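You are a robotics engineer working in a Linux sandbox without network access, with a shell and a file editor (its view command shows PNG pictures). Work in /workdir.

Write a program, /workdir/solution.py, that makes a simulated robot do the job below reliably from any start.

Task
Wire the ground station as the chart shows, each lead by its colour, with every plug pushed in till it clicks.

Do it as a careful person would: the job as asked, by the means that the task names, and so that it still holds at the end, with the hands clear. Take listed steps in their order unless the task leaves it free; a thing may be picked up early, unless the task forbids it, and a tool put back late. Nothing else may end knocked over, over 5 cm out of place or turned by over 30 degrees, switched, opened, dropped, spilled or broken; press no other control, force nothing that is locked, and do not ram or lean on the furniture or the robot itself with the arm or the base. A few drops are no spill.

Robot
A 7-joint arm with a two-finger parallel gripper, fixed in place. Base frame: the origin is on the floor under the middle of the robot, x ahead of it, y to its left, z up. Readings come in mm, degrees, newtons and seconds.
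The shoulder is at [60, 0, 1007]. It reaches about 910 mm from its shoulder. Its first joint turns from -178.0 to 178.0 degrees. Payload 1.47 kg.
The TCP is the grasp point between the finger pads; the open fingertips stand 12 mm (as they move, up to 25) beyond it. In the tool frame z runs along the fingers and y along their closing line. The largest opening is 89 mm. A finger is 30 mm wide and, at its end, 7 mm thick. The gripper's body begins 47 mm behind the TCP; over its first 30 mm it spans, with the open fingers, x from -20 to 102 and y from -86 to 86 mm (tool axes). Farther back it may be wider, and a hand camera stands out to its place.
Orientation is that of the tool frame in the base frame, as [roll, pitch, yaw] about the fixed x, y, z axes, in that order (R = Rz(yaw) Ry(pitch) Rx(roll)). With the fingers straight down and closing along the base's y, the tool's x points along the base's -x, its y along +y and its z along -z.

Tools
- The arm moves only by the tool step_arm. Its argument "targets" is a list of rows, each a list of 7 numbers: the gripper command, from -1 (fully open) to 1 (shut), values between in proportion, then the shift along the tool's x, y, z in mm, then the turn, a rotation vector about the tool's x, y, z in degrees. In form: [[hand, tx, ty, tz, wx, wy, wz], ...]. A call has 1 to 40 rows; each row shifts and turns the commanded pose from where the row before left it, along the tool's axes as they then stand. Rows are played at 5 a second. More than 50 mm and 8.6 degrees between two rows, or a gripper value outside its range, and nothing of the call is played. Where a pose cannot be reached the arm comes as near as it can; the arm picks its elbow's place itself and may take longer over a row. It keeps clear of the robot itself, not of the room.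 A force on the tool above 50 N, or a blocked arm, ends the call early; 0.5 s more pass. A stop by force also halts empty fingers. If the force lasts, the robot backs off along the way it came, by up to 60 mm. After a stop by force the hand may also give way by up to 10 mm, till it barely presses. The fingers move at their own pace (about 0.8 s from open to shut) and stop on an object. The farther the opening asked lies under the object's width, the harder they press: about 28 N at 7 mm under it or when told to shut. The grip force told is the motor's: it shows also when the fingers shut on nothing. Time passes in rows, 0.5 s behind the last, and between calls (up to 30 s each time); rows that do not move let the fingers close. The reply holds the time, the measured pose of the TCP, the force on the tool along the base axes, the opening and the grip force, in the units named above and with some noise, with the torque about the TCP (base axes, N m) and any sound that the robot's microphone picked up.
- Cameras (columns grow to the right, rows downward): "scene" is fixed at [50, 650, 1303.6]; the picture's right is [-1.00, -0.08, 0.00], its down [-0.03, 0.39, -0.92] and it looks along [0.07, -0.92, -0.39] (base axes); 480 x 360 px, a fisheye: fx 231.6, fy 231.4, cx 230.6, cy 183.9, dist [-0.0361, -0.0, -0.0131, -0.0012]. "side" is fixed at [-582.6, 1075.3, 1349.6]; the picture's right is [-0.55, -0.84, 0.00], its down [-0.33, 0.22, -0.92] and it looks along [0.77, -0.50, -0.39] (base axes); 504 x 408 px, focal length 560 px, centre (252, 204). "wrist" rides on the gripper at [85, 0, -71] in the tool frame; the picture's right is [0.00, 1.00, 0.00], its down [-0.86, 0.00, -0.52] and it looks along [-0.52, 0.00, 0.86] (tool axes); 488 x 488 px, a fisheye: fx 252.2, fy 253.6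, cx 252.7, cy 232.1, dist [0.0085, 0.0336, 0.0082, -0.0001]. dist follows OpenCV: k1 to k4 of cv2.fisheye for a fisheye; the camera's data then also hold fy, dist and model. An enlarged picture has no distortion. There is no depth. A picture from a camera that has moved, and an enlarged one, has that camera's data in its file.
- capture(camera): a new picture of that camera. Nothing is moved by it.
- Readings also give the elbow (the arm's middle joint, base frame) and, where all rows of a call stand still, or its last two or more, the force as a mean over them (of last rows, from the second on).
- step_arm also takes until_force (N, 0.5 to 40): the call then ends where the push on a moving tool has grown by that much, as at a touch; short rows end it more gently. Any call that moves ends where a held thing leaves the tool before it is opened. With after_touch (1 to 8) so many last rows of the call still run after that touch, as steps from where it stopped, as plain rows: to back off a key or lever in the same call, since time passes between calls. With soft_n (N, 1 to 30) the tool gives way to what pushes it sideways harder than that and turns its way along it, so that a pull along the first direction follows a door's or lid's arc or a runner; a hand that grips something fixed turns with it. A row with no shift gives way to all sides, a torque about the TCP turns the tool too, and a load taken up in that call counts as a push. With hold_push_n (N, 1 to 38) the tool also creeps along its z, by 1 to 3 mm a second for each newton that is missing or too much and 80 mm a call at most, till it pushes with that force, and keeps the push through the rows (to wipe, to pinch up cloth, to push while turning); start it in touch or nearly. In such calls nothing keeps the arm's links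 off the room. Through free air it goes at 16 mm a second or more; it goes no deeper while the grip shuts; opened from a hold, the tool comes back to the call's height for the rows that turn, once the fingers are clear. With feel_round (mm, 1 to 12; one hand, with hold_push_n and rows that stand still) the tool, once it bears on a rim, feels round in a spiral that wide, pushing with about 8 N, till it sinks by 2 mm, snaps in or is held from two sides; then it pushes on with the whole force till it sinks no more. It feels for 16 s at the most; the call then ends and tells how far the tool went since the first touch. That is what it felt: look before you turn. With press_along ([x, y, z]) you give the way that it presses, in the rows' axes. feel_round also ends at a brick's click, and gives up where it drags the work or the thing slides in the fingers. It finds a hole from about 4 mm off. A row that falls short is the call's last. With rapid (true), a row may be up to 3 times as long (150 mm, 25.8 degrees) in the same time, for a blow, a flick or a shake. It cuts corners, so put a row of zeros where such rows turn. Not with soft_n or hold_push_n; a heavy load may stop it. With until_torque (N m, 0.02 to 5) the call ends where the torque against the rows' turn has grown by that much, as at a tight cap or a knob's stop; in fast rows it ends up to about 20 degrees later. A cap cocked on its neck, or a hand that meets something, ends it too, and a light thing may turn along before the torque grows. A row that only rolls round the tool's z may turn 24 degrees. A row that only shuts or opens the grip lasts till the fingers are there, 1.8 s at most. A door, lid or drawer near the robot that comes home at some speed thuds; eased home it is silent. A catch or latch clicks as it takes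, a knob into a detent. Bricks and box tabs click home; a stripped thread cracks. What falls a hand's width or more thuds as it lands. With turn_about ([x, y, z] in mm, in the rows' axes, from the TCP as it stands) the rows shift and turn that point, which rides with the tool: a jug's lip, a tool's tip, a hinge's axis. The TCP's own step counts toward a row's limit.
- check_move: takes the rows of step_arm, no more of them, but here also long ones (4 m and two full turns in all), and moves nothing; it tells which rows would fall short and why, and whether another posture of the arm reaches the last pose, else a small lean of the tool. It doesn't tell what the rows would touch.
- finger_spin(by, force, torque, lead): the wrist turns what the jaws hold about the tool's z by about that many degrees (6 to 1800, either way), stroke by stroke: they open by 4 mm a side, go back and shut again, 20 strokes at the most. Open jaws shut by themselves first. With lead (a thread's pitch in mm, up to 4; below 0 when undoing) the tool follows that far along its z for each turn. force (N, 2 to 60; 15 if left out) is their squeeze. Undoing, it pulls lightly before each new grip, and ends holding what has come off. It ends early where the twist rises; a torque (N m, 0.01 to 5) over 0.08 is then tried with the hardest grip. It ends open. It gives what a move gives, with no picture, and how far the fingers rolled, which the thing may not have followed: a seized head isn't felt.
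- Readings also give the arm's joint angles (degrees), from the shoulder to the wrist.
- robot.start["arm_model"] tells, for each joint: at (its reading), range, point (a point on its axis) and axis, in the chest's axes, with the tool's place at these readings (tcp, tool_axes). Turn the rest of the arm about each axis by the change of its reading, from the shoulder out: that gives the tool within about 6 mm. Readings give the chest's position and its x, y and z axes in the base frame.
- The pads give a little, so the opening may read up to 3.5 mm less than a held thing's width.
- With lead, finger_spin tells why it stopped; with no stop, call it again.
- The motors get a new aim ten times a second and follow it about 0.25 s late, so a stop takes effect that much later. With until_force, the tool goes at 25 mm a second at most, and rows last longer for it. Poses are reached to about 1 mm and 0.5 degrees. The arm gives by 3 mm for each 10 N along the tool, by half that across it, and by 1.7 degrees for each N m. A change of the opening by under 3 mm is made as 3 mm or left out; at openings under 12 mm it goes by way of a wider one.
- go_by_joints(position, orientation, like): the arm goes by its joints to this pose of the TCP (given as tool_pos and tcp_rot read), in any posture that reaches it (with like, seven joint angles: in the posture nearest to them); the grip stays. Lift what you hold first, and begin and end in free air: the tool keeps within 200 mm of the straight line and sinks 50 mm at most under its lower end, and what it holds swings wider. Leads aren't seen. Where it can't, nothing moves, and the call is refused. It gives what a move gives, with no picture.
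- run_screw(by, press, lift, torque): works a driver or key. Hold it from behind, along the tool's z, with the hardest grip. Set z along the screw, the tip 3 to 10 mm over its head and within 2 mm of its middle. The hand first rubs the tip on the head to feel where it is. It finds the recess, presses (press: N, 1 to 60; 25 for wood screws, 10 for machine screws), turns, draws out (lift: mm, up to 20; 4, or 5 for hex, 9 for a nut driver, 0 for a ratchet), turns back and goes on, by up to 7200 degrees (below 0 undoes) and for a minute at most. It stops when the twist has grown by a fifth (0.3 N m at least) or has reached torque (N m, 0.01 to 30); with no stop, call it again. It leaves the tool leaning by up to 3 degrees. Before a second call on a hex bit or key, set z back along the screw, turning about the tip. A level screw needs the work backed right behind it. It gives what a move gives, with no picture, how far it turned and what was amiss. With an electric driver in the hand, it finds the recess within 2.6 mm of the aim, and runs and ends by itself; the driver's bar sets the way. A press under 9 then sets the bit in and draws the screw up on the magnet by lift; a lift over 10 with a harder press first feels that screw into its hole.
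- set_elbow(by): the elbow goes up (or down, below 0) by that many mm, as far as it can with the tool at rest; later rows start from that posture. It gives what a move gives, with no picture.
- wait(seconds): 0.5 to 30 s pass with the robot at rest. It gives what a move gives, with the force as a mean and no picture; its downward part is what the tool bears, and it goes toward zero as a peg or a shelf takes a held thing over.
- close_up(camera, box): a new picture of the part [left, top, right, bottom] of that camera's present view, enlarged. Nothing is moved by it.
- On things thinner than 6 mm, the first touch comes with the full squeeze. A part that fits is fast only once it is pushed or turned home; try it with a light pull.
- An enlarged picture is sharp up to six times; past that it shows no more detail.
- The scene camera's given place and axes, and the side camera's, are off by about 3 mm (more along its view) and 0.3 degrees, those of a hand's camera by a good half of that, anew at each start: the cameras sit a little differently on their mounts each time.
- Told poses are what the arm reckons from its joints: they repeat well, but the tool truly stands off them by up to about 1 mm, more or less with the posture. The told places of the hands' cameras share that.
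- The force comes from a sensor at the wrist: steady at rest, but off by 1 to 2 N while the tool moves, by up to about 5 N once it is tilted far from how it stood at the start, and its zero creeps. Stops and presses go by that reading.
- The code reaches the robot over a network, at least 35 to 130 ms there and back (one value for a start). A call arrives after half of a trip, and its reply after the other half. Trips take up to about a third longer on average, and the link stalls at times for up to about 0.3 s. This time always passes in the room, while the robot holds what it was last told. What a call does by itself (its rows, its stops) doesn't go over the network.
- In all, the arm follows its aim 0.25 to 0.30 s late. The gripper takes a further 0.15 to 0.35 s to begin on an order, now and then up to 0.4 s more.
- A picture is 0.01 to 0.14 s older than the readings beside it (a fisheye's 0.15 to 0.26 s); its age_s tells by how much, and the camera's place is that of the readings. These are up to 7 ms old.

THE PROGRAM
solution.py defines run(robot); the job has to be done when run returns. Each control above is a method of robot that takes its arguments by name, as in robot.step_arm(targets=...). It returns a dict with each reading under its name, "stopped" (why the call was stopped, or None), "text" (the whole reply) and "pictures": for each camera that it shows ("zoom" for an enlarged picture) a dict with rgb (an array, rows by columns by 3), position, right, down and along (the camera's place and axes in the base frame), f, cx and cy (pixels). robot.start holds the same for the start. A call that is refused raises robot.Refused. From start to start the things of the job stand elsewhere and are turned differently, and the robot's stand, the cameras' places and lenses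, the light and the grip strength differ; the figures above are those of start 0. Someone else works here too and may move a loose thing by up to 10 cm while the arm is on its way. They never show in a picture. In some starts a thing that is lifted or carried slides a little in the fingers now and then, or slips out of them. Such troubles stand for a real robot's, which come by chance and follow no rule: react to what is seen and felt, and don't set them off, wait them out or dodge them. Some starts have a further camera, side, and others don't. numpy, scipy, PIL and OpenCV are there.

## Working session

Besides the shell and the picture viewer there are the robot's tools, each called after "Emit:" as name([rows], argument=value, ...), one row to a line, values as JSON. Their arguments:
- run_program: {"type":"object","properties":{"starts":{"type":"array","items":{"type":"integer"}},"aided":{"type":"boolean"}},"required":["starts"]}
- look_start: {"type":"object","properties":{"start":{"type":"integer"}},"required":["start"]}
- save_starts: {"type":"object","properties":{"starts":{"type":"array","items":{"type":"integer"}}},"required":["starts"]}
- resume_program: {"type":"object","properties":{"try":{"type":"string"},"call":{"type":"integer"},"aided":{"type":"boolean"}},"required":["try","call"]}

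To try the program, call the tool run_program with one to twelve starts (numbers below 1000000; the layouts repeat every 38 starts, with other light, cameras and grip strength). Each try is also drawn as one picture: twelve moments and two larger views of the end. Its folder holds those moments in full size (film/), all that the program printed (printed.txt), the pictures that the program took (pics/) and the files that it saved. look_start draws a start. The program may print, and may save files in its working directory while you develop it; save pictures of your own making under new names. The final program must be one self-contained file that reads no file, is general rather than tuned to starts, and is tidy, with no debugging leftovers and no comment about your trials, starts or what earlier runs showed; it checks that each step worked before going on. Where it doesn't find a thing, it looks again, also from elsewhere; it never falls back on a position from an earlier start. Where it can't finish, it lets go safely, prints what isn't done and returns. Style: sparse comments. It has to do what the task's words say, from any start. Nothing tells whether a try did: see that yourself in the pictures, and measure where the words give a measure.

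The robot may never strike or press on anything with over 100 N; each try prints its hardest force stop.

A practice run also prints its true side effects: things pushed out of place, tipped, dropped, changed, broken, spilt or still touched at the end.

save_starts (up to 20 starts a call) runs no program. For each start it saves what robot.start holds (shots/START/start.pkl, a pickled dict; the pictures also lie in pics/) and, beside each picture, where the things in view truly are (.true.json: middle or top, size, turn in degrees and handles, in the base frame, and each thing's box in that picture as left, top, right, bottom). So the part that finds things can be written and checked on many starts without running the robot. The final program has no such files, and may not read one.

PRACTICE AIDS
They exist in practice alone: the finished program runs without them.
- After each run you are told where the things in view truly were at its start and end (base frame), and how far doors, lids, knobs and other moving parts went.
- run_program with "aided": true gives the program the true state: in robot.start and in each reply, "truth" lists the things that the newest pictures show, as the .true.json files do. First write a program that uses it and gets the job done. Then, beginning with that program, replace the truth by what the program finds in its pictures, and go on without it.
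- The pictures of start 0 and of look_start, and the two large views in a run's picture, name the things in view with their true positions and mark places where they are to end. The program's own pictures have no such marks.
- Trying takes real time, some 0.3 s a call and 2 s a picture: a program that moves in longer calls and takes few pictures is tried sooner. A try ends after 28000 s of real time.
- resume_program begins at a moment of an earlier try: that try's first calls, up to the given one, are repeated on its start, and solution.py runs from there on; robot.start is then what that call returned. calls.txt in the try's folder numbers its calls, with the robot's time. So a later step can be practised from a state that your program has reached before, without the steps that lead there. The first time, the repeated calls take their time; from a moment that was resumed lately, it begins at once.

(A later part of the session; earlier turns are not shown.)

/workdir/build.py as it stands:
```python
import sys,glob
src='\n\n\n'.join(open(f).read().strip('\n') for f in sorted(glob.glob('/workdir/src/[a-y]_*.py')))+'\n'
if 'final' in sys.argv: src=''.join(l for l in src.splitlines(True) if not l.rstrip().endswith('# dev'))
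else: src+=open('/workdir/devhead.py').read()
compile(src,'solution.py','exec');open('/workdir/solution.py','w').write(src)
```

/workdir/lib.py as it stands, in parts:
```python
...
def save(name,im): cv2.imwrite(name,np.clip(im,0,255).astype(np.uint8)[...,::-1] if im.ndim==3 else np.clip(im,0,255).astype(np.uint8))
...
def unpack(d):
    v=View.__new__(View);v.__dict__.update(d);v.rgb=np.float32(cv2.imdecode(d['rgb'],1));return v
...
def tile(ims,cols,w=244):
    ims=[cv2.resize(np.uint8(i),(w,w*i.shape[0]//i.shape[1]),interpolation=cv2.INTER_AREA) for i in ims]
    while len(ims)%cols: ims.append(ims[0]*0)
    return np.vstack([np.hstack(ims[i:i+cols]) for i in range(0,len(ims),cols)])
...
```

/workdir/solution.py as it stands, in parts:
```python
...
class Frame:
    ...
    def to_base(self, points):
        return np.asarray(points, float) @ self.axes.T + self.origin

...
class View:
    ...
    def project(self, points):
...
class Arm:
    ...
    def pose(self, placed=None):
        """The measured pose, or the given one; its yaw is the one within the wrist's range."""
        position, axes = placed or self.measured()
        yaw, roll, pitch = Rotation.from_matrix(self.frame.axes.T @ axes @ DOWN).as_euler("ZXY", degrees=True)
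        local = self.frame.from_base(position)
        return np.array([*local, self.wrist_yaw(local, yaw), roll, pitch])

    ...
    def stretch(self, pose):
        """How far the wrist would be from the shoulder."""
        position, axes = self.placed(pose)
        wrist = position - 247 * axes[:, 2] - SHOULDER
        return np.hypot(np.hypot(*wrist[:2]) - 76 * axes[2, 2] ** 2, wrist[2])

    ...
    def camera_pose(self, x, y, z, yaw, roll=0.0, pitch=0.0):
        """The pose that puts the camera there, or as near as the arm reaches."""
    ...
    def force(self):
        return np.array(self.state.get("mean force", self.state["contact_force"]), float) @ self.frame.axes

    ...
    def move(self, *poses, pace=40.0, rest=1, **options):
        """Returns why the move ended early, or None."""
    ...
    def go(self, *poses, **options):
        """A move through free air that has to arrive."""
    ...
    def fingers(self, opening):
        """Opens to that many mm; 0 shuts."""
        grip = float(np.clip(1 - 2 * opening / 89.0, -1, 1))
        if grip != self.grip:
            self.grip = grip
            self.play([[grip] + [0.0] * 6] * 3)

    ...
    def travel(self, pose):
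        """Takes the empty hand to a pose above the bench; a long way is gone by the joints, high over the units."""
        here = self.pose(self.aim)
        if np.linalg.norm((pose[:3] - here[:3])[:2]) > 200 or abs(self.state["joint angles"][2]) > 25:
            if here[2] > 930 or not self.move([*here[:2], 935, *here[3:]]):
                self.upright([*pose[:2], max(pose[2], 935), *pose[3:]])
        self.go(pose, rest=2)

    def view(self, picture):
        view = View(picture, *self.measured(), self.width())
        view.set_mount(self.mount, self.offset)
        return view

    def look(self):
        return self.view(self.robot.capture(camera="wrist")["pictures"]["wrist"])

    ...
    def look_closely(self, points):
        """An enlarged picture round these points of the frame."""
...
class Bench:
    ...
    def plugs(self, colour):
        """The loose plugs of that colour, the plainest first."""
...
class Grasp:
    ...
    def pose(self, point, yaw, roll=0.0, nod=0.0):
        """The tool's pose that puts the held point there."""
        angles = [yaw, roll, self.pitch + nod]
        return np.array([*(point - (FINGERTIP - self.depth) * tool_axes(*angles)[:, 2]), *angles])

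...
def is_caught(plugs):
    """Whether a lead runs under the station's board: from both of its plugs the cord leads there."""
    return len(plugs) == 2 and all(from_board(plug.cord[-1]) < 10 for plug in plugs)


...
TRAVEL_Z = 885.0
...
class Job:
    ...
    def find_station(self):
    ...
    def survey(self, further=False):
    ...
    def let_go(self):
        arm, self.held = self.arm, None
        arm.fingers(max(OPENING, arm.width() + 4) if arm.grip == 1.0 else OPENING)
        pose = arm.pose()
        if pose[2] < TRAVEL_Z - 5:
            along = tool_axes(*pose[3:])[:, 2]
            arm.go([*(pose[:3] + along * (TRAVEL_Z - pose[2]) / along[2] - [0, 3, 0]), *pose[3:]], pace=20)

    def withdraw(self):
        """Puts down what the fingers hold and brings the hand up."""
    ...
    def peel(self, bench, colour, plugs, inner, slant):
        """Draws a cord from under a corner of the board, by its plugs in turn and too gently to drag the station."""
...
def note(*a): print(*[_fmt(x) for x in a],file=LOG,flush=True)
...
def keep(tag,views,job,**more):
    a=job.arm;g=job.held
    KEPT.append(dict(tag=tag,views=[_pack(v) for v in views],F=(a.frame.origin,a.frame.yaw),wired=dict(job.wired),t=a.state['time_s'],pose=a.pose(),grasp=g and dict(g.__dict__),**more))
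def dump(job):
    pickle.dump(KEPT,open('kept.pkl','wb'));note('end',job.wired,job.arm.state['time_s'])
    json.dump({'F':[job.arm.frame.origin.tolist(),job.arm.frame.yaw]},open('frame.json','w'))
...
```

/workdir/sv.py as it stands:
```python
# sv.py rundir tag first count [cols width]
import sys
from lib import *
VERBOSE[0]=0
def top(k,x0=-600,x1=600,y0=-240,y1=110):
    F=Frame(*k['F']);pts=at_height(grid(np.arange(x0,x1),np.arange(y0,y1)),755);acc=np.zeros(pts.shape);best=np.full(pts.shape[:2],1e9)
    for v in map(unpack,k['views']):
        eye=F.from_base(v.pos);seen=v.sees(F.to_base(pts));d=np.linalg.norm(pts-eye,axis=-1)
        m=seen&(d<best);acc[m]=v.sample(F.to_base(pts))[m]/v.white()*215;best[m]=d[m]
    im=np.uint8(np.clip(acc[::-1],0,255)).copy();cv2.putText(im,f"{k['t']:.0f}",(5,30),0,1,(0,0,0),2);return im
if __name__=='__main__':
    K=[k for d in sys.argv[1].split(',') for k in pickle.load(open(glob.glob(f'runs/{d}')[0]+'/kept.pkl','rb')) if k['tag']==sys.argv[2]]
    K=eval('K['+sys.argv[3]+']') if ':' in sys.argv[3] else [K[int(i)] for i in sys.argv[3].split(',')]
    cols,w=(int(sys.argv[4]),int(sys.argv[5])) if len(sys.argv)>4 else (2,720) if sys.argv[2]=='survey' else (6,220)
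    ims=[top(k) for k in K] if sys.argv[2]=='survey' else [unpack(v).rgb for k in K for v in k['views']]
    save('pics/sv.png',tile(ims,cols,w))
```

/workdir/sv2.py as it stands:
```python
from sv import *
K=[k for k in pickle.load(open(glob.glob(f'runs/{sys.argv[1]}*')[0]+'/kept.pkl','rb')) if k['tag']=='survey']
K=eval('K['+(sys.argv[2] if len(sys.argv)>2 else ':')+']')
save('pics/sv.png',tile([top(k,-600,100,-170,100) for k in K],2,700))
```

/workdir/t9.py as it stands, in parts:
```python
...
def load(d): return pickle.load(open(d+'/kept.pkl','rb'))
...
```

```bash
cd /workdir && cut -c1-200 runs/032_start187/log.txt | grep -vE "rings|locate|edge|fit" | awk '!/drawn/ || ($0 ~ /drawn/ && $NF>5)'; python3 sv2.py 032
```

```text
frame [558.0, 313.7, 0.1] -41.26 shoulder [-167.4, -564.2, 1006.9]
  plug yellow 0.97 [26.0, -63.0] -30.0 275 [-249.7, -3.1]
  plug yellow 0.95 [-375.5, 9.0] -156.0 50 [-312.8, 18.7]
took yellow [-373.3, 8.3, 777.3, 384.0, 0.0, -8.0] 4.0 12.9 [0.4, 0.1, -0.2]
  drawn 12.0 [-312.1, -41.6, 772.8] [-1.1, 7.1, -5.5] 9.05
  drawn 18.0 [-311.4, -46.9, 772.3] [-0.9, 9.6, -6.6] 11.72
  drawn 24.0 [-311.7, -52.1, 773.2] [-0.3, 10.1, -6.7] 12.08
  drawn 30.0 [-311.6, -57.7, 772.4] [-0.4, 10.9, -6.7] 12.8
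  drawn 36.0 [-311.2, -63.8, 773.5] [0.0, 11.4, -6.7] 13.24
  drawn 42.0 [-310.5, -69.3, 773.1] [0.5, 10.9, -6.1] 12.5
  drawn 48.0 [-309.6, -74.3, 773.7] [2.1, 11.6, -6.2] 13.37
  drawn 54.0 [-308.7, -80.6, 773.5] [3.1, 12.5, -5.9] 14.17
  drawn 60.0 [-308.7, -85.1, 773.7] [4.0, 13.7, -6.1] 15.49
  drawn 66.0 [-307.9, -91.5, 773.3] [4.4, 14.0, -5.9] 15.77
  drawn 72.0 [-308.0, -97.3, 773.8] [4.5, 12.9, -5.2] 14.64
  drawn 78.0 [-307.9, -103.2, 773.8] [4.8, 13.2, -5.1] 14.91
  drawn 84.0 [-307.9, -108.6, 774.3] [4.9, 13.1, -5.1] 14.92
  drawn 90.0 [-307.8, -114.1, 774.0] [5.3, 14.2, -5.1] 15.97
  drawn 96.0 [-307.4, -119.7, 774.1] [5.8, 15.2, -5.2] 17.14
  drawn 102.0 [-307.4, -124.8, 774.6] [6.7, 16.0, -5.4] 18.11
  drawn 108.0 [-306.9, -130.6, 774.5] [6.9, 16.1, -5.5] 18.38
  drawn 114.0 [-306.9, -137.1, 774.3] [7.3, 15.9, -5.3] 18.25
  drawn 120.0 [-307.6, -144.0, 774.3] [7.0, 14.6, -4.8] 16.87
  drawn 126.0 [-307.2, -149.5, 774.4] [7.1, 14.7, -4.7] 16.98
   ! 356.4 stopped in row 4: the force on the tool changed by as much as was asked; the commanded pos []  [-312.9, -48.6, 793.1, 90.0, 0.1, -7.9] 12.9
frame [560.0, 273.7, 0.4] -35.39 shoulder [-249.1, -512.7, 1006.6]
  plug yellow 0.99 [-354.0, -2.0] -96.0 80 [-305.3, -3.2]
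  plug yellow 0.98 [-6.0, -43.0] -32.0 185 [-195.2, -3.8]
  plug yellow 0.69 [-672.5, 85.0] -122.0 10 [-658.8, 105.9]
took yellow [-7.2, -46.4, 780.6, 508.0, -8.0, -15.0] -0.2 14.1 [-0.6, -0.1, 1.2]
  drawn 42.0 [-375.0, -108.5, 786.0] [3.8, 2.2, -3.0] 5.34
  drawn 48.0 [-380.1, -111.1, 786.0] [4.9, 2.9, -3.2] 6.54
  drawn 54.0 [-384.2, -113.4, 785.9] [5.9, 3.6, -3.4] 7.76
  drawn 60.0 [-388.6, -115.9, 785.6] [6.7, 4.3, -3.6] 8.71
  drawn 66.0 [-393.5, -118.9, 786.0] [7.1, 4.6, -3.6] 9.18
  drawn 72.0 [-398.5, -122.0, 785.7] [7.8, 5.5, -3.7] 10.21
  drawn 78.0 [-402.8, -124.3, 786.3] [8.8, 6.2, -4.1] 11.51
  drawn 84.0 [-408.3, -127.0, 785.9] [8.4, 6.1, -3.9] 11.06
  drawn 90.0 [-413.3, -130.3, 786.6] [8.2, 6.0, -4.0] 10.93
  drawn 96.0 [-418.1, -133.1, 786.7] [9.3, 6.9, -4.2] 12.27
  drawn 102.0 [-424.1, -135.5, 786.4] [8.4, 6.4, -3.9] 11.24
  drawn 108.0 [-428.6, -139.2, 786.5] [8.7, 6.8, -4.0] 11.78
  drawn 114.0 [-433.4, -141.6, 786.0] [9.0, 7.1, -3.9] 12.13
  drawn 120.0 [-438.8, -144.9, 786.3] [8.7, 6.9, -3.9] 11.75
  drawn 126.0 [-443.3, -147.4, 786.7] [9.1, 7.2, -3.9] 12.23
  drawn 132.0 [-448.9, -150.7, 785.9] [9.3, 7.5, -3.9] 12.55
  drawn 138.0 [-454.2, -153.6, 786.1] [9.2, 7.5, -3.8] 12.42
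  drawn 144.0 [-458.7, -156.7, 786.0] [9.9, 7.9, -4.0] 13.28
  drawn 150.0 [-464.7, -158.9, 785.9] [9.5, 7.7, -3.9] 12.8
  drawn 156.0 [-469.3, -162.2, 785.9] [9.9, 8.2, -4.0] 13.41
  drawn 162.0 [-474.3, -164.7, 786.1] [10.5, 8.6, -4.2] 14.22
  drawn 168.0 [-478.3, -167.5, 785.9] [11.2, 9.3, -4.2] 15.16
  drawn 174.0 [-481.8, -169.0, 785.9] [13.8, 11.8, -4.8] 18.78
  drawn 180.0 [-485.4, -170.6, 786.0] [16.5, 13.7, -5.1] 22.06
frame [560.0, 273.5, 0.1] -35.32 shoulder [-249.9, -512.2, 1006.9]
  plug yellow 0.98 [-353.0, -6.0] -90.0 395 [-10.2, -46.3]
  plug yellow 0.96 [-17.5, -36.0] -34.0 395 [-350.3, -19.8]
  plug yellow 0.73 [-675.5, 88.0] -126.0 15 [-657.7, 112.1]
end {} 537.2
```

View /workdir/pics/sv.png

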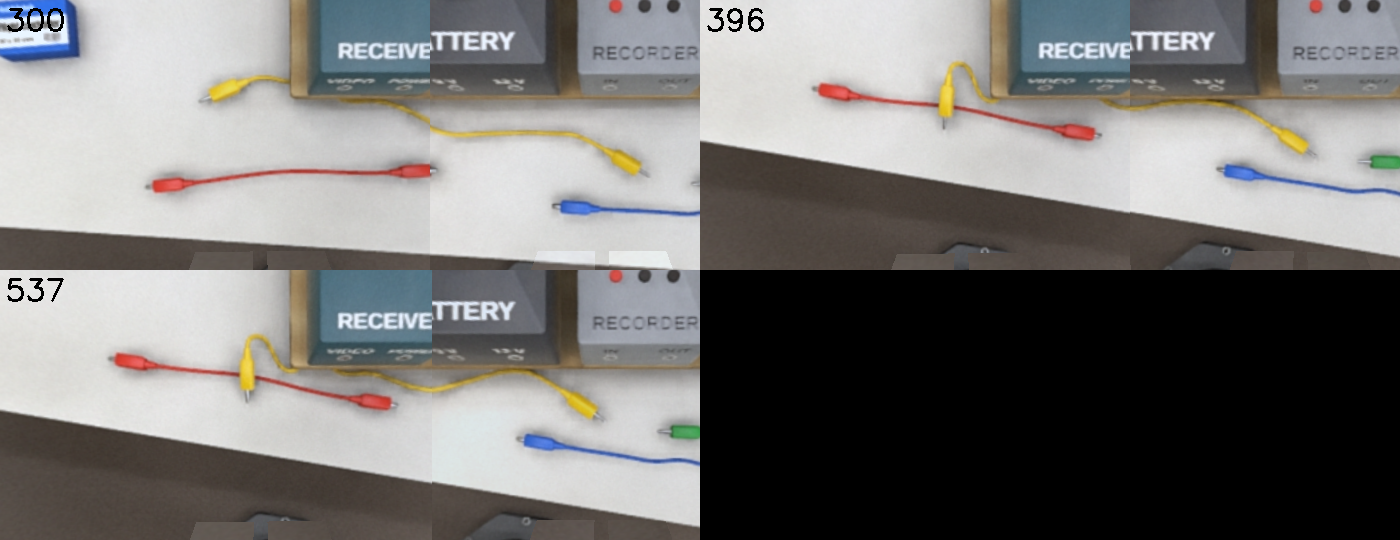

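```bash
cd /workdir && ls runs/025_start187; f=$(ls runs/025_start187/*.py 2>/dev/null | head -1); [ -n "$f" ] && tail -25 $f; grep -E "push" runs/025_start187/log.txt | cut -c1-120; grep push runs/024_start187/log.txt | cut -c1-140
```

```text
calls.txt
film
film.png
frame.json
kept.pkl
log.txt
pics
printed.txt
solution.py
def dump(job):
    pickle.dump(KEPT,open('kept.pkl','wb'));note('end',job.wired,job.arm.state['time_s'])
    json.dump({'F':[job.arm.frame.origin.tolist(),job.arm.frame.yaw]},open('frame.json','w'))
import json
FORESEEN={}

def run(robot):
    job=Job(robot);arm=job.arm
    try:
        job.find_station();job.chart={'red':[1,2],'yellow':[0,4],'green':[5,6],'blue':[3,7]}
        bench=job.survey()
        x=-240.
        arm.travel(np.array([x,-45,TRAVEL_Z,90,0,0]));arm.fingers(0)
        arm.go([x,-25,806,90],rest=3)
        zero=arm.force();z=806
        for y in np.arange(-15,56,4.):
            st=arm.move([x,y,z,90],pace=2,until_force=30,rest=2)
            f=arm.force()-zero
            note('push',y,z,arm.pose(),f,st and st[:70])
            z+=np.clip(0.25*(f[2]+8),-1,2.5)
            if np.linalg.norm(f)>38 or z>838: break
        arm.go([x,-20,z,90],pace=10);job.let_go()
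        job.survey();job.find_station();job.loose_plugs(job.survey())
    except Trouble as t: print(t);job.withdraw()
    finally: dump(job)
push -15.0 806 [-240.2, -15.2, 805.8, 90.0, 0.3, 0.0] [0.1, -2.0, 0.4] None
push -11.0 808.1 [-240.4, -14.8, 805.9, 90.0, 0.3, 0.3] [0.3, -9.7, 0.8] None
push -7.0 810.3 [-240.2, -14.1, 806.2, 90.1, 0.3, 0.7] [-0.2, -15.3, 0.3] None
push -3.0 812.37 [-240.4, -13.7, 806.2, 90.0, 0.3, 0.7] [0.6, -22.8, 0.8] None
push 1.0 814.56 [-243.1, -8.6, 807.2, 90.2, 0.3, 0.8] [-2.6, -17.7, 0.1] None
push 5.0 816.59 [-243.2, -8.3, 807.3, 90.2, 0.2, 1.0] [-1.8, -25.2, 0.1] None
push 9.0 818.62 [-244.7, 0.2, 812.0, 90.4, 0.4, 0.8] [-4.6, -15.2, -1.5] None
push 13.0 820.25 [-244.9, 0.6, 811.9, 90.3, 0.3, 0.9] [-3.6, -23.5, 0.1] None
push 17.0 822.27 [-246.1, 7.5, 815.2, 90.5, 0.4, 1.0] [-5.5, -16.9, -3.2] None
push 21.0 823.47 [-246.2, 7.8, 815.2, 90.4, 0.3, 1.0] [-4.9, -24.6, 0.2] None
push 25.0 825.53 [-246.7, 16.6, 819.0, 90.5, 0.5, 1.0] [-6.0, -15.6, -3.4] None
push 29.0 826.69 [-246.9, 17.0, 819.0, 90.4, 0.5, 1.1] [-5.6, -23.5, -1.5] None
push 33.0 828.31 [-247.7, 22.7, 821.2, 90.6, 0.6, 1.1] [-7.2, -18.1, -2.4] None
push 37.0 829.71 [-247.9, 23.1, 821.2, 90.4, 0.5, 1.3] [-6.1, -28.0, 0.1] None
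push 41.0 831.73 [-248.8, 30.7, 824.5, 90.6, 0.7, 1.3] [-7.8, -17.8, -3.3] None
push 45.0 832.9 [-248.9, 31.0, 824.5, 90.6, 0.7, 1.4] [-7.8, -25.6, -1.4] None
push 49.0 834.55 [-250.2, 38.3, 826.8, 90.7, 0.8, 1.4] [-9.1, -16.3, -4.0] None
push 53.0 835.55 [-250.3, 38.7, 826.8, 90.7, 0.8, 1.6] [-8.9, -25.6, -2.2] None
push -15.0 [-239.8, -15.2, 814.0, 90.1, 0.0, 0.1] [-0.1, -0.4, 0.2] None
push -9.0 [-240.1, -14.3, 813.3, 90.1, 0.0, 0.5] [0.1, -13.2, 4.0] None
push -3.0 [-241.8, -11.1, 813.1, 90.2, 0.0, 0.7] [-0.6, -20.4, 6.3] None
push 3.0 [-242.0, -10.6, 812.9, 90.2, -0.1, 0.7] [0.3, -34.0, 12.1] None
```

```bash
cd /workdir && cat > drill.py <<'E'

def push_back(job,x,far):
    arm=job.arm
    arm.travel(np.array([x,-45,TRAVEL_Z,90,0,0]));arm.fingers(0)
    arm.go([x,-25,806,90],rest=3)
    zero=arm.force();z=806
    for y in np.arange(-15,far,4.):
        st=arm.move([x,y,z,90],pace=2,until_force=30,rest=2)
        f=arm.force()-zero
        note('push',y,z,arm.pose(),f,st and st[:70])
        z+=np.clip(0.25*(f[2]+8),-1,2.5)
        if np.linalg.norm(f)>38 or z>838: break
    arm.go([x,-20,z,90],pace=10);job.let_go()

def run(robot):
    job=Job(robot);arm=job.arm
    try:
        job.find_station();job.chart={'red':[1,2],'yellow':[0,4],'green':[5,6],'blue':[3,7]}
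        for k in [None,(0,45),(1,60),None,'end']:
            bench=job.survey();plugs=bench.plugs('yellow')[:2]
            note('caught',is_caught(plugs))
            if k=='end' or not is_caught(plugs): break
            if k: job.peel(bench,'yellow',plugs,*k)
            else: push_back(job,-240,42)
            job.find_station()
    except Trouble as t: print(t);job.withdraw()
    finally: dump(job)
E
python3 build.py && cat drill.py >> solution.py
```

```text
(no output)
```

Emit:
resume_program(try="031_start187", call=140)

```text
start 187: the program ran to its end; ended at 679 s after 231 calls; force stops 0; side effects: none; picture: runs/033_start187/film.png
truly, at the start (base frame, mm): red lead middle [276.0, 459.0, 754.0]; red plug middle [178.0, 533.0, 756.0], turned 52.0 degrees; red plug middle [370.0, 382.0, 756.0], turned -128.0 degrees; yellow lead middle [430.0, 417.0, 753.0]; yellow plug middle [320.0, 607.0, 757.0], turned 31.0 degrees; yellow plug middle [546.0, 230.0, 756.0], turned -149.0 degrees; green lead middle [689.0, 96.0, 754.0]; green plug middle [591.0, 173.0, 756.0], turned 53.0 degrees; green plug middle [790.0, 23.0, 756.0], turned -127.0 degrees; blue lead middle [634.0, 84.0, 753.0]; blue plug middle [468.0, 248.0, 756.0], turned 45.0 degrees; blue plug middle [795.0, -83.0, 756.0], turned -135.0 degrees
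truly, at the end (base frame, mm): red lead middle [276.0, 460.0, 754.0]; red plug middle [178.0, 533.0, 756.0], turned 54.0 degrees; red plug middle [370.0, 382.0, 756.0], turned -128.0 degrees; yellow lead middle [398.0, 496.0, 760.0]; yellow plug middle [292.0, 599.0, 757.0], turned 115.0 degrees; yellow plug middle [490.0, 323.0, 756.0], turned 17.0 degrees; green lead middle [689.0, 96.0, 754.0]; green plug middle [591.0, 173.0, 756.0], turned 53.0 degrees; green plug middle [790.0, 23.0, 756.0], turned -127.0 degrees; blue lead middle [634.0, 84.0, 753.0]; blue plug middle [468.0, 248.0, 756.0], turned 45.0 degrees; blue plug middle [795.0, -83.0, 756.0], turned -135.0 degrees; top plate middle [998.0, -112.0, 767.0], turned -49.0 degrees
truly, parts that move: yellow mailer right inner wall turns from 90 (shut) to 0 (open) degrees: -0 at the start, -0 to -0 on the way, -0 at the end; yellow mailer right wall top turns from 90 (shut) to 0 (open) degrees: -0 at the start, -0 to -0 on the way, -0 at the end; yellow mailer right outer wall turns from 90 (shut) to 0 (open) degrees: -0 at the start, -0 to -0 on the way, -0 at the end; yellow mailer right front ear turns from 90 (shut) to 0 (open) degrees: -0 at the start, -0 to -0 on the way, -0 at the end; yellow mailer right back ear turns from 90 (shut) to 0 (open) degrees: 0 at the start, 0 to 0 on the way, 0 at the end
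```

```bash
cd /workdir; cut -c1-200 runs/033_start187/log.txt | grep -vE "rings|locate|edge|fit" | awk '!/drawn/ || ($0 ~ /drawn/ && $NF>12)'; python3 sv2.py 033
```

```text
frame [558.0, 313.8, 0.1] -41.24 shoulder [-167.6, -564.3, 1006.9]
  plug yellow 0.97 [26.0, -63.0] -30.0 280 [-254.6, -3.2]
  plug yellow 0.94 [-376.0, 9.0] -158.0 50 [-313.1, 18.3]
caught True
push -15.0 806 [-239.5, -15.4, 806.9, 90.0, -0.2, 0.0] [-0.6, -2.3, 0.7] None
push -11.0 808.16 [-239.6, -15.0, 807.0, 90.0, -0.2, 0.3] [-0.4, -9.3, 0.9] None
push -7.0 810.38 [-239.8, -14.4, 807.1, 90.0, -0.3, 0.6] [0.0, -15.8, 1.0] None
push -3.0 812.64 [-239.9, -14.1, 807.2, 90.0, -0.3, 0.7] [0.1, -22.7, 0.8] None
push 1.0 814.84 [-242.7, -7.3, 808.5, 90.2, -0.2, 0.8] [-3.3, -14.4, -1.7] None
push 5.0 816.42 [-242.7, -7.1, 808.5, 90.2, -0.3, 0.9] [-3.1, -20.9, 0.1] None
push 9.0 818.45 [-244.2, 1.6, 812.8, 90.3, -0.1, 0.7] [-4.9, -14.6, -3.1] None
push 13.0 819.68 [-244.4, 1.8, 812.8, 90.3, -0.2, 0.8] [-4.6, -20.7, 0.2] None
push 17.0 821.73 [-245.5, 7.6, 815.3, 90.4, -0.1, 1.0] [-5.9, -15.9, -3.5] None
push 21.0 822.85 [-245.7, 8.0, 815.3, 90.3, -0.2, 1.1] [-5.4, -24.3, 0.1] None
push 25.0 824.88 [-246.1, 15.1, 818.5, 90.4, 0.0, 1.2] [-6.5, -16.4, -3.1] None
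push 29.0 826.1 [-246.2, 15.4, 818.4, 90.4, -0.1, 1.2] [-6.5, -25.4, -0.9] None
push 33.0 827.87 [-247.0, 23.2, 822.0, 90.5, 0.1, 1.3] [-7.4, -15.7, -3.0] None
push 37.0 829.13 [-247.1, 23.5, 822.0, 90.5, 0.1, 1.3] [-7.3, -23.8, -1.4] None
push 41.0 830.79 [-248.5, 30.1, 823.9, 90.6, 0.2, 1.4] [-8.3, -17.7, -3.6] None
frame [558.2, 347.3, 0.3] -46.17 shoulder [-94.4, -599.9, 1006.7]
  plug yellow 0.99 [-358.0, -25.5] -124.0 45 [-314.6, 13.3]
  plug yellow 0.97 [23.0, -76.0] -32.0 285 [-260.8, -4.3]
caught True
took yellow [-355.6, -22.2, 776.7, 236.0, 0.0, 0.0] 4.8 12.9 [0.1, 0.4, 0.2]
  drawn 30.0 [-358.5, -37.0, 770.4] [8.7, 7.1, -6.0] 12.75
  drawn 36.0 [-362.2, -40.1, 770.5] [9.5, 7.3, -5.6] 13.23
  drawn 42.0 [-364.4, -43.7, 770.5] [10.7, 8.4, -5.9] 14.82
  drawn 48.0 [-365.9, -46.2, 770.4] [13.1, 10.9, -6.2] 18.14
  drawn 54.0 [-368.1, -48.5, 771.0] [15.4, 12.5, -6.1] 20.76
frame [557.3, 346.8, 0.4] -46.08 shoulder [-95.1, -598.7, 1006.6]
  plug yellow 0.99 [-364.0, -35.0] -128.0 60 [-305.1, -3.1]
  plug yellow 0.98 [13.5, -71.0] -34.0 230 [-215.1, -3.1]
caught True
took yellow [10.6, -73.6, 779.4, 506.0, -8.0, -8.0] 1.6 12.9 [-0.2, 0.1, 0.3]
  drawn 150.0 [-513.4, -172.8, 784.4] [11.6, 8.6, -2.8] 14.68
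  drawn 156.0 [-516.2, -173.4, 784.8] [14.1, 10.4, -3.1] 17.86
  drawn 162.0 [-518.5, -174.4, 783.8] [16.8, 12.3, -3.4] 21.08
frame [556.7, 346.5, 0.6] -46.02 shoulder [-95.6, -598.0, 1006.4]
  plug yellow 0.99 [-365.5, -34.5] -126.0 55 [-313.9, 2.2]
  plug yellow 0.99 [0.0, -66.0] -24.0 265 [-255.9, -1.8]
caught True
push -15.0 806 [-240.7, -15.6, 805.2, 90.1, 0.2, 0.2] [-0.1, -1.9, 0.4] None
push -11.0 808.09 [-240.7, -15.3, 805.4, 90.1, 0.2, 0.3] [0.2, -9.9, 0.3] None
push -7.0 810.15 [-241.2, -14.2, 806.3, 90.1, 0.1, 0.7] [1.3, -16.1, 0.5] None
push -3.0 812.29 [-241.3, -13.9, 806.3, 90.2, 0.1, 0.8] [1.9, -24.9, 1.1] None
push 1.0 814.56 [-244.4, -6.9, 808.4, 90.4, 0.3, 0.9] [-2.9, -13.7, -3.1] None
push 5.0 815.8 [-244.5, -6.5, 808.5, 90.4, 0.2, 1.0] [-1.9, -21.3, -2.8] None
push 9.0 817.1 [-246.4, -0.3, 810.3, 90.6, 0.3, 1.1] [-4.7, -16.3, -3.7] None
push 13.0 818.17 [-246.4, 0.1, 810.3, 90.6, 0.2, 1.1] [-4.1, -23.1, 0.4] None
push 17.0 820.26 [-247.5, 7.8, 814.5, 90.6, 0.4, 1.1] [-5.6, -15.3, -3.3] None
push 21.0 821.43 [-247.7, 8.1, 814.4, 90.6, 0.4, 1.2] [-4.7, -25.5, -1.0] None
push 25.0 823.18 [-248.9, 14.6, 815.7, 90.7, 0.4, 1.2] [-6.5, -17.7, -3.4] None
push 29.0 824.32 [-249.0, 14.8, 815.8, 90.7, 0.4, 1.3] [-6.1, -25.6, -2.8] None
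push 33.0 825.62 [-249.9, 17.9, 816.9, 90.7, 0.4, 1.3] [-6.0, -28.2, -2.2] None
push 37.0 827.08 [-250.0, 18.0, 817.0, 90.5, 0.3, 1.4] [-4.1, -40.0, 0.6] None
frame [558.4, 370.8, 0.6] -49.6 shoulder [-40.7, -619.9, 1006.4]
  plug yellow 1.0 [-347.0, -52.5] -106.0 400 [-0.3, -89.0]
  plug yellow 0.99 [-11.0, -81.0] -22.0 265 [-259.8, -4.3]
caught False
end {} 679.0
```

View /workdir/pics/sv.png

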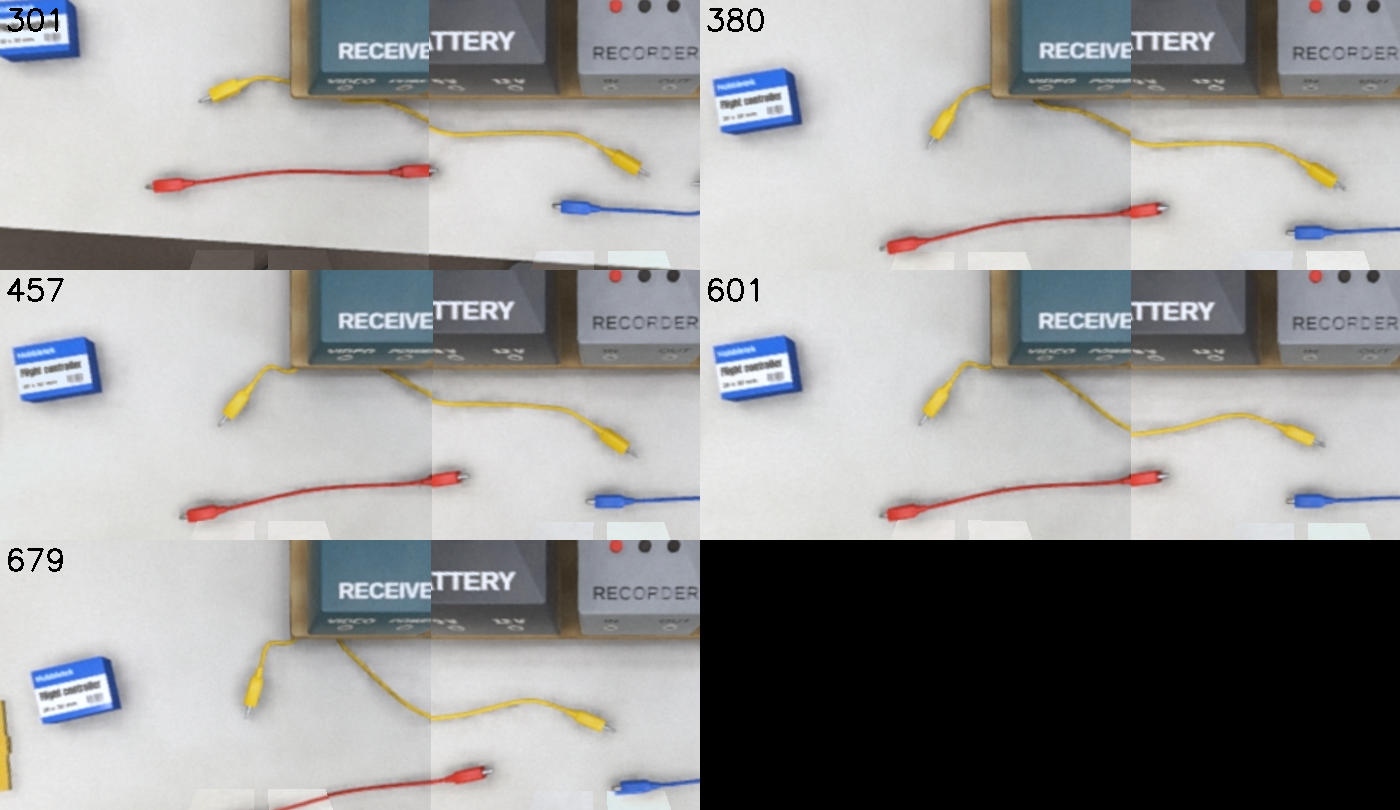

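```bash
cd /workdir && cat > drill.py <<'E'

def run(robot):
    job=Job(robot);arm=job.arm
    try:
        job.find_station()
        for x,y,z,yaw,pitch in ((-330,-290,850,90,-50),(-330,-290,790,90,-60),(-330,-290,765,90,-65)):
            pose=arm.camera_pose(x,y,z,yaw,0,pitch)
            note(pose,arm.stretch(pose))
            if z==850: arm.go([*pose[:2],950,yaw,0,pitch],pace=25,until_force=10)
            arm.go(pose,pace=15,until_force=8,rest=3)
            for cx in (-280,):
                keep('low',[arm.look_closely(np.array([[cx-50,0,745.],[cx+50,0,775]]))],job)
        keep('low',[arm.look_closely(np.array([[-300,0,745.],[300,0,775]]))],job)
        arm.go([*pose[:2],950,yaw,0,pitch],pace=25,until_force=10)
    except Trouble as t: print(t)
    finally: dump(job)
E
python3 build.py && cat drill.py >> solution.py
```

```text
(no output)
```

Emit:
resume_program(try="031_start187", call=140)

```text
start 187: the program ran to its end; ended at 310 s after 20 calls; force stops 0; side effects: none; picture: runs/034_start187/film.png
truly, at the start (base frame, mm): red lead middle [276.0, 459.0, 754.0]; red plug middle [178.0, 533.0, 756.0], turned 52.0 degrees; red plug middle [370.0, 382.0, 756.0], turned -128.0 degrees; yellow lead middle [430.0, 417.0, 753.0]; yellow plug middle [320.0, 607.0, 757.0], turned 31.0 degrees; yellow plug middle [546.0, 230.0, 756.0], turned -149.0 degrees; green lead middle [689.0, 96.0, 754.0]; green plug middle [591.0, 173.0, 756.0], turned 53.0 degrees; green plug middle [790.0, 23.0, 756.0], turned -127.0 degrees; blue lead middle [634.0, 84.0, 753.0]; blue plug middle [468.0, 248.0, 756.0], turned 45.0 degrees; blue plug middle [795.0, -83.0, 756.0], turned -135.0 degrees
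truly, at the end (base frame, mm): red lead middle [276.0, 460.0, 754.0]; red plug middle [178.0, 533.0, 756.0], turned 54.0 degrees; red plug middle [370.0, 382.0, 756.0], turned -128.0 degrees; yellow lead middle [417.0, 419.0, 756.0]; yellow plug middle [279.0, 567.0, 757.0], turned 71.0 degrees; yellow plug middle [536.0, 247.0, 758.0], turned -163.0 degrees; green lead middle [689.0, 96.0, 754.0]; green plug middle [591.0, 173.0, 756.0], turned 53.0 degrees; blue lead middle [634.0, 84.0, 753.0]; blue plug middle [468.0, 248.0, 756.0], turned 45.0 degrees; controller box middle [182.0, 733.0, 759.0], turned -37.0 degrees
a move ended early (out of reach)
```

```bash
cd /workdir && cut -c1-250 runs/034_start187/log.txt | tail -6; python3 sv.py 034_start187 low 0: 2 640
```

```text
rings [[0, 0.2], [1, 0.2], [2, 0.3], [3, 0.2], [4, 0.4], [4, 0.2], [5, 0.2], [6, 0.5], [7, 0.4], [4, 0.2], [5, 0.2], [6, 0.3], [7, 0.4], [0, 0.2], [1, 0.3], [2, 0.4], [3, 0.2], [4, 0.2]] [-0.9, 1.4, 0.1, -0.2]
frame [557.7, 314.0, 0.1] -41.16 shoulder [-168.1, -564.0, 1006.9]
[-330.0, -290.2, 739.2, 90.0, 0.0, -50.0] 186.37
[-330.0, -271.0, 680.9, 90.0, 0.0, -60.0] 258.83
   ! 310.2 None [] ['out of reach, approached as far as the arm can: row 1 (row 1: joint 7 at its end (1 is at the shoulder); short by 8.0 mm and 1.0 degrees)', [92.9, 10.1, 5.5, 166.0, -127.8, 49.1, 175.4]] [-330.3, -288.9, 735.3, 90.2, 0.1, -50.8] 
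end {} 310.2
```

View /workdir/pics/sv.png

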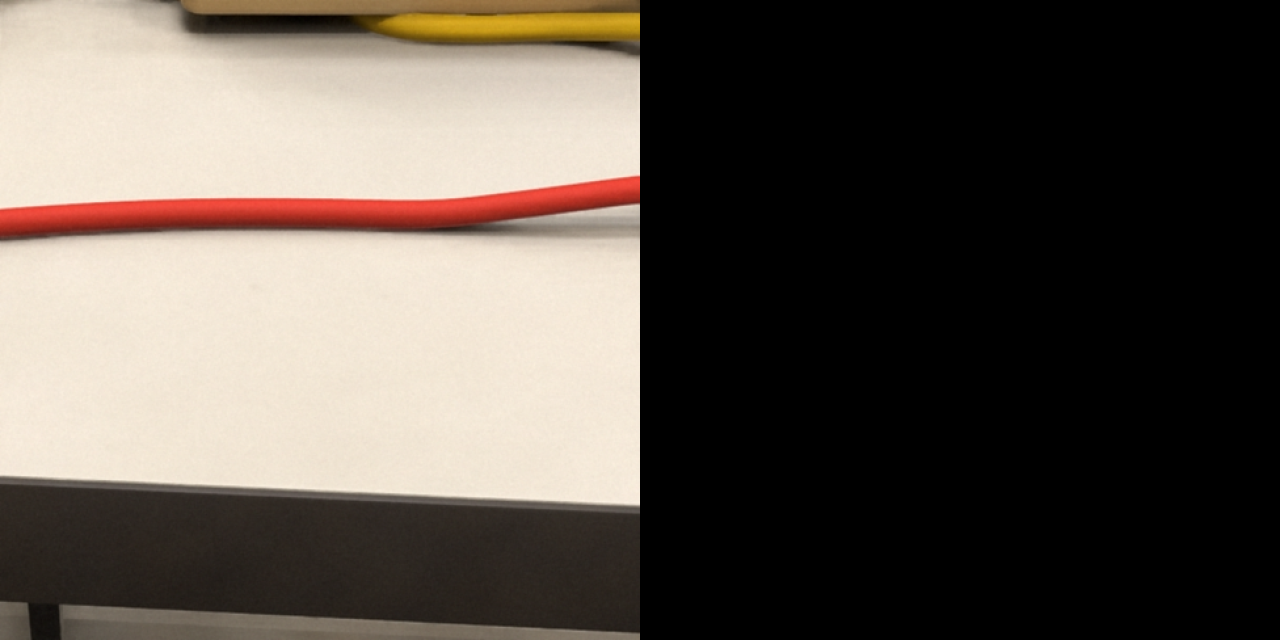

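```bash
cd /workdir && cat > drill.py <<'E'

def run(robot):
    job=Job(robot);arm=job.arm
    try:
        job.find_station()
        for x,y,z,yaw,pitch in ((-420,-260,835,75,-55),(-420,-260,800,75,-62)):
            pose=arm.camera_pose(x,y,z,yaw,0,pitch)
            note(pose,arm.stretch(pose))
            if z==835: arm.go([*pose[:2],950,yaw,0,pitch],pace=25,until_force=10)
            note(arm.move(pose,pace=15,until_force=8,rest=3),arm.pose())
            v=arm.look();keep('low',[v],job)
            for cx,half in ((-280,45),(-120,45)):
                u,w=v.project(arm.frame.to_base(np.array([[cx,0,755.]])))[0];note(u,w)
                u,w=np.clip([u,w],half+1,486-half)
                keep('low',[arm.view(robot.close_up(camera='wrist',box=[int(u-half),int(w-half),int(u+half),int(w+half)])['pictures']['zoom'])],job)
        arm.move([*pose[:2],950,yaw,0,pitch],pace=25,until_force=10)
    except Trouble as t: print(t)
    finally: dump(job)
E
python3 build.py && cat drill.py >> solution.py
```

```text
(no output)
```

Emit:
resume_program(try="031_start187", call=140)

```text
start 187: the program ran to its end; ended at 326 s after 26 calls; force stops 0; side effects: none; picture: runs/035_start187/film.png
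truly, at the start (base frame, mm): red lead middle [276.0, 459.0, 754.0]; red plug middle [178.0, 533.0, 756.0], turned 52.0 degrees; red plug middle [370.0, 382.0, 756.0], turned -128.0 degrees; yellow lead middle [430.0, 417.0, 753.0]; yellow plug middle [320.0, 607.0, 757.0], turned 31.0 degrees; yellow plug middle [546.0, 230.0, 756.0], turned -149.0 degrees; green lead middle [689.0, 96.0, 754.0]; green plug middle [591.0, 173.0, 756.0], turned 53.0 degrees; green plug middle [790.0, 23.0, 756.0], turned -127.0 degrees; blue lead middle [634.0, 84.0, 753.0]; blue plug middle [468.0, 248.0, 756.0], turned 45.0 degrees; blue plug middle [795.0, -83.0, 756.0], turned -135.0 degrees
truly, at the end (base frame, mm): red lead middle [276.0, 460.0, 754.0]; red plug middle [178.0, 533.0, 756.0], turned 54.0 degrees; red plug middle [370.0, 382.0, 756.0], turned -128.0 degrees; yellow lead middle [417.0, 419.0, 756.0]; yellow plug middle [279.0, 567.0, 757.0], turned 71.0 degrees; yellow plug middle [536.0, 247.0, 758.0], turned -163.0 degrees; green lead middle [689.0, 96.0, 754.0]; green plug middle [591.0, 173.0, 756.0], turned 53.0 degrees; green plug middle [790.0, 23.0, 756.0], turned -127.0 degrees; blue lead middle [634.0, 84.0, 753.0]; blue plug middle [468.0, 248.0, 756.0], turned 45.0 degrees; blue plug middle [795.0, -83.0, 756.0], turned -135.0 degrees; controller box middle [182.0, 733.0, 759.0], turned -37.0 degrees; yellow mailer right inner wall middle [69.0, 778.0, 751.0], turned to -0.0 degrees (shut 90.0, open 0.0); yellow mailer right front ear middle [-46.0, 778.0, 751.0], turned to -0.0 degrees (shut 90.0, open 0.0); yellow mailer right wall top middle [45.0, 802.0, 751.0], turned to -0.0 degrees (shut 90.0, open 0.0)
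truly, parts that move: yellow mailer right inner wall turns from 90 (shut) to 0 (open) degrees: -0 at the start, -0 to -0 on the way, -0 at the end; yellow mailer right front ear turns from 90 (shut) to 0 (open) degrees: -0 at the start, -0 to -0 on the way, -0 at the end; yellow mailer right wall top turns from 90 (shut) to 0 (open) degrees: -0 at the start, -0 to -0 on the way, -0 at the end; yellow mailer right outer wall turns from 90 (shut) to 0 (open) degrees: -0 at the start, -0 to -0 on the way, -0 at the end
```

```bash
cd /workdir && cut -c1-250 runs/035_start187/log.txt | tail -10; python3 sv.py 035_start187 low 0: 3 520
```

```text
frame [558.0, 313.8, 0.1] -41.25 shoulder [-167.5, -564.3, 1006.9]
[-417.6, -250.9, 724.6, 75.0, 0.0, -55.0] 330.93
None [-418.0, -249.9, 725.0, 75.0, 0.1, -54.9]
319.59 6.33
429.84 19.19
[-414.1, -238.0, 691.6, 75.0, 0.0, -62.0] 366.52
None [-414.5, -236.7, 692.0, 75.1, 0.2, -62.1]
321.36 9.18
431.36 25.72
end {} 325.8
```

View /workdir/pics/sv.png

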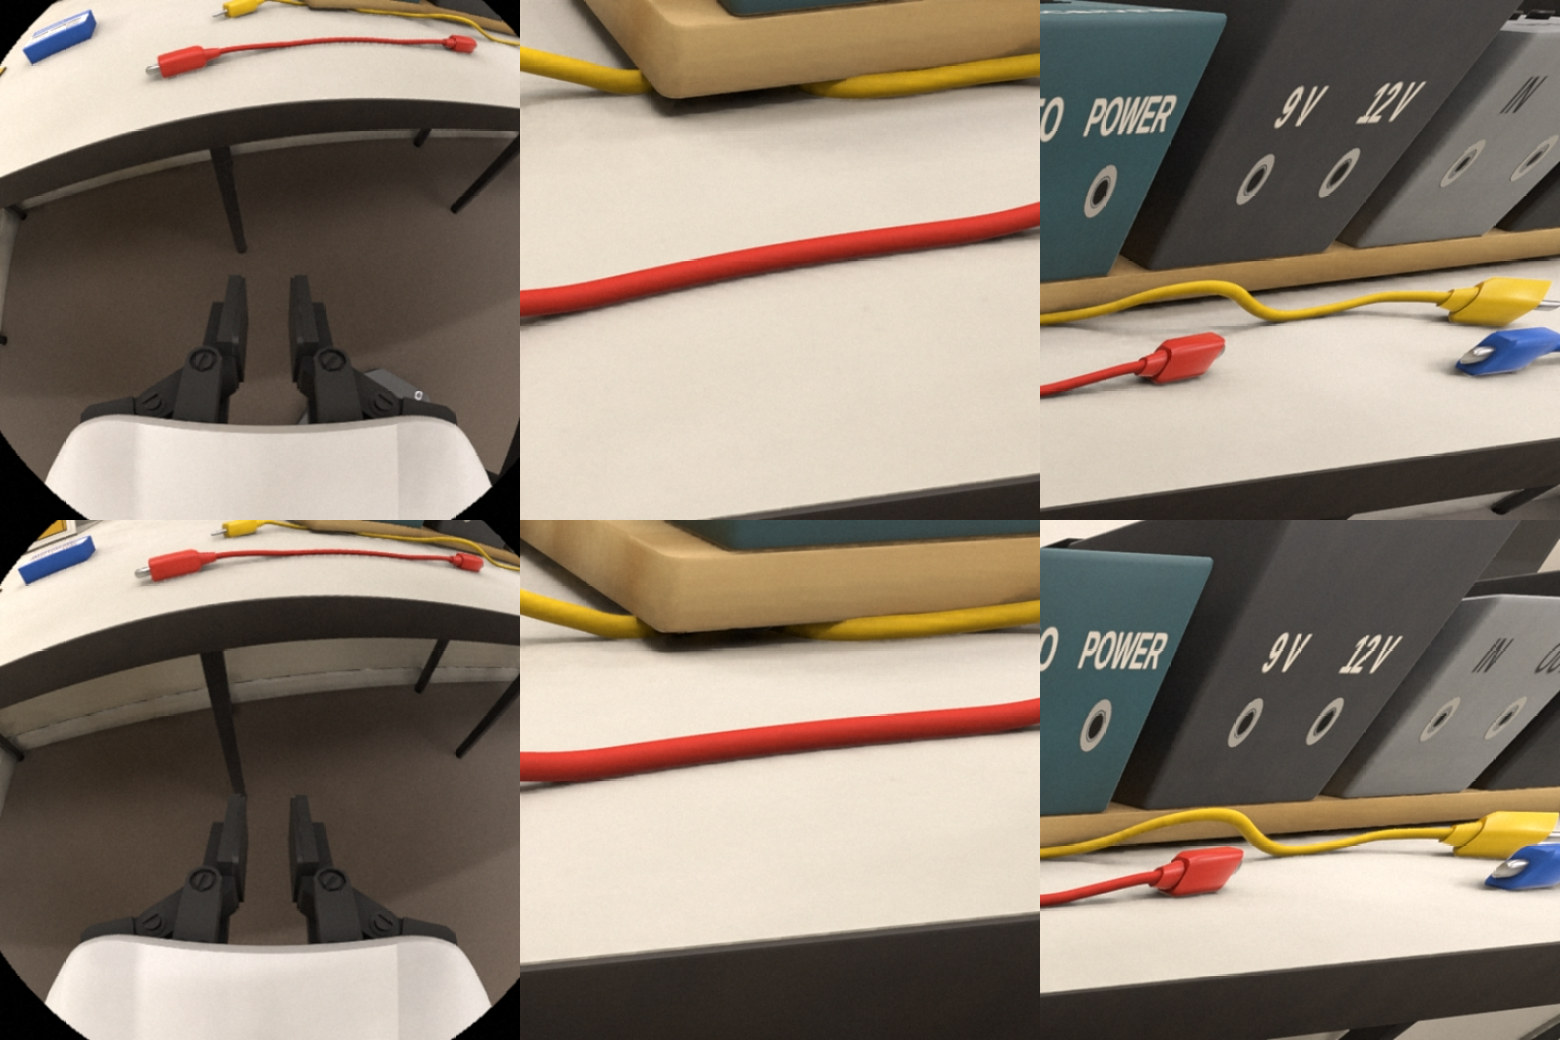

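```bash
cd /workdir && python3 - <<'E'
from sv import *
K=[k for k in pickle.load(open('runs/035_start187/kept.pkl','rb')) if k['tag']=='low']
ims=[]
for i in (1,4,5):
    im=unpack(K[i]['views'][0]).rgb.astype(float);h,w=im.shape[:2]
    c=im[int(h*.08):int(h*.32),int(w*.15):int(w*.75)] if i<5 else im[int(h*.48):int(h*.72),int(w*.3):int(w*.9)]
    ims.append(np.uint8(np.clip(255*(c/255)**0.45,0,255)))
save('pics/sv.png',tile(ims,1,1100))
E
```

```text
(no output)
```

View /workdir/pics/sv.png

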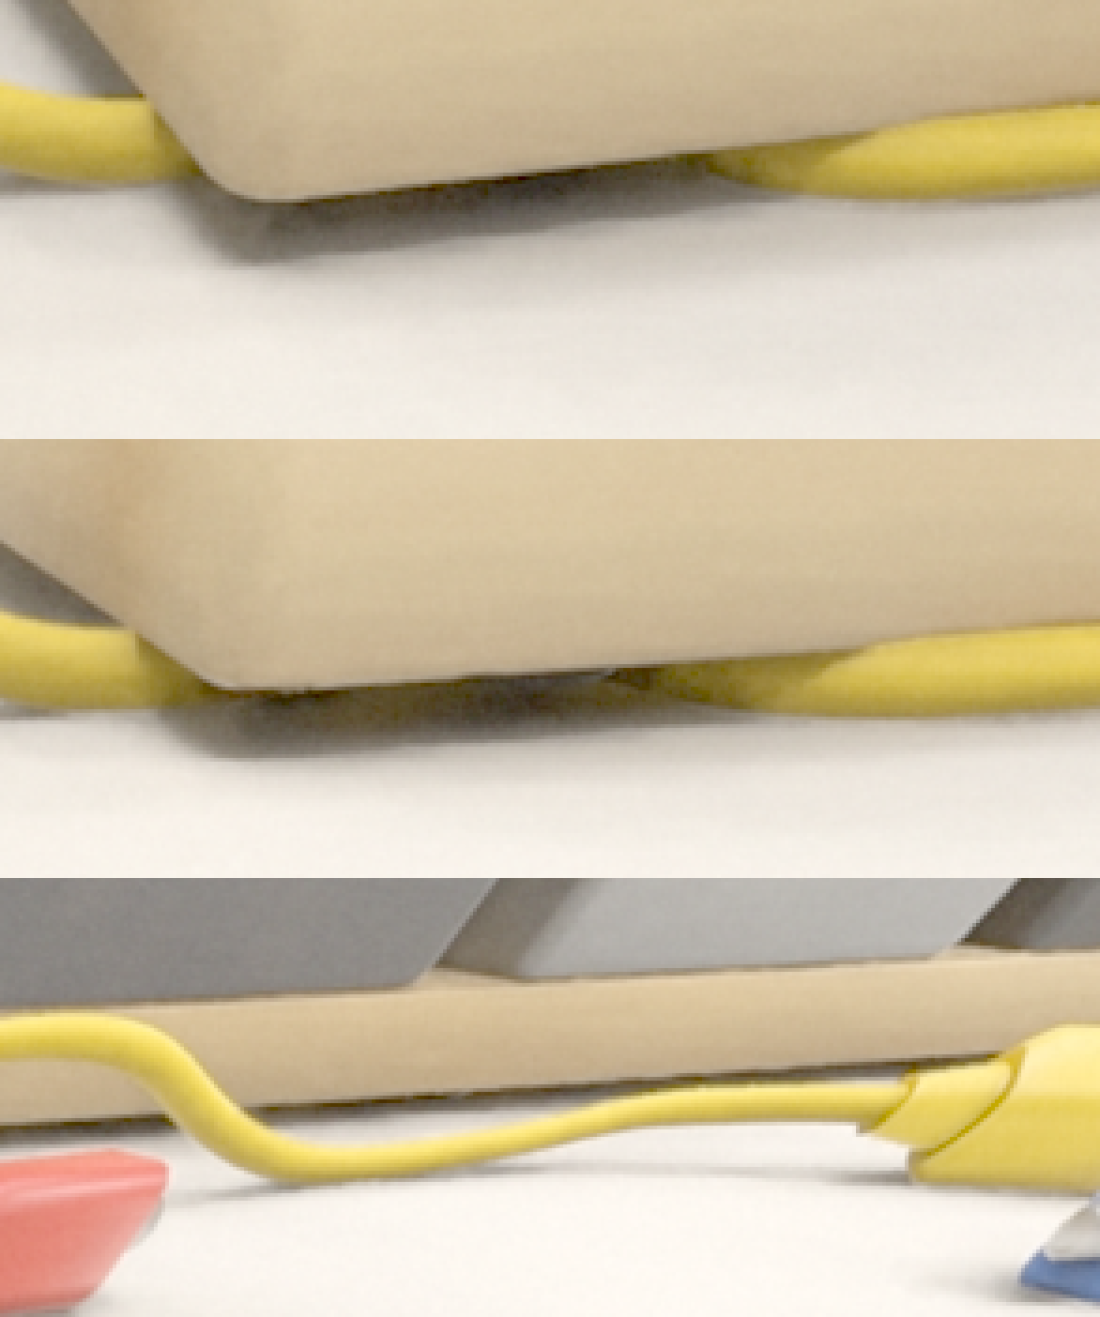

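```bash
cd /workdir && rm -rf src_peel && mv src src_peel && cp -r src_v1 src && python3 build.py final && md5sum solution.py final_v1.py
```

```text
8c6482a5278093d99fb3c62be287a5e7  solution.py
8c6482a5278093d99fb3c62be287a5e7  final_v1.py
```

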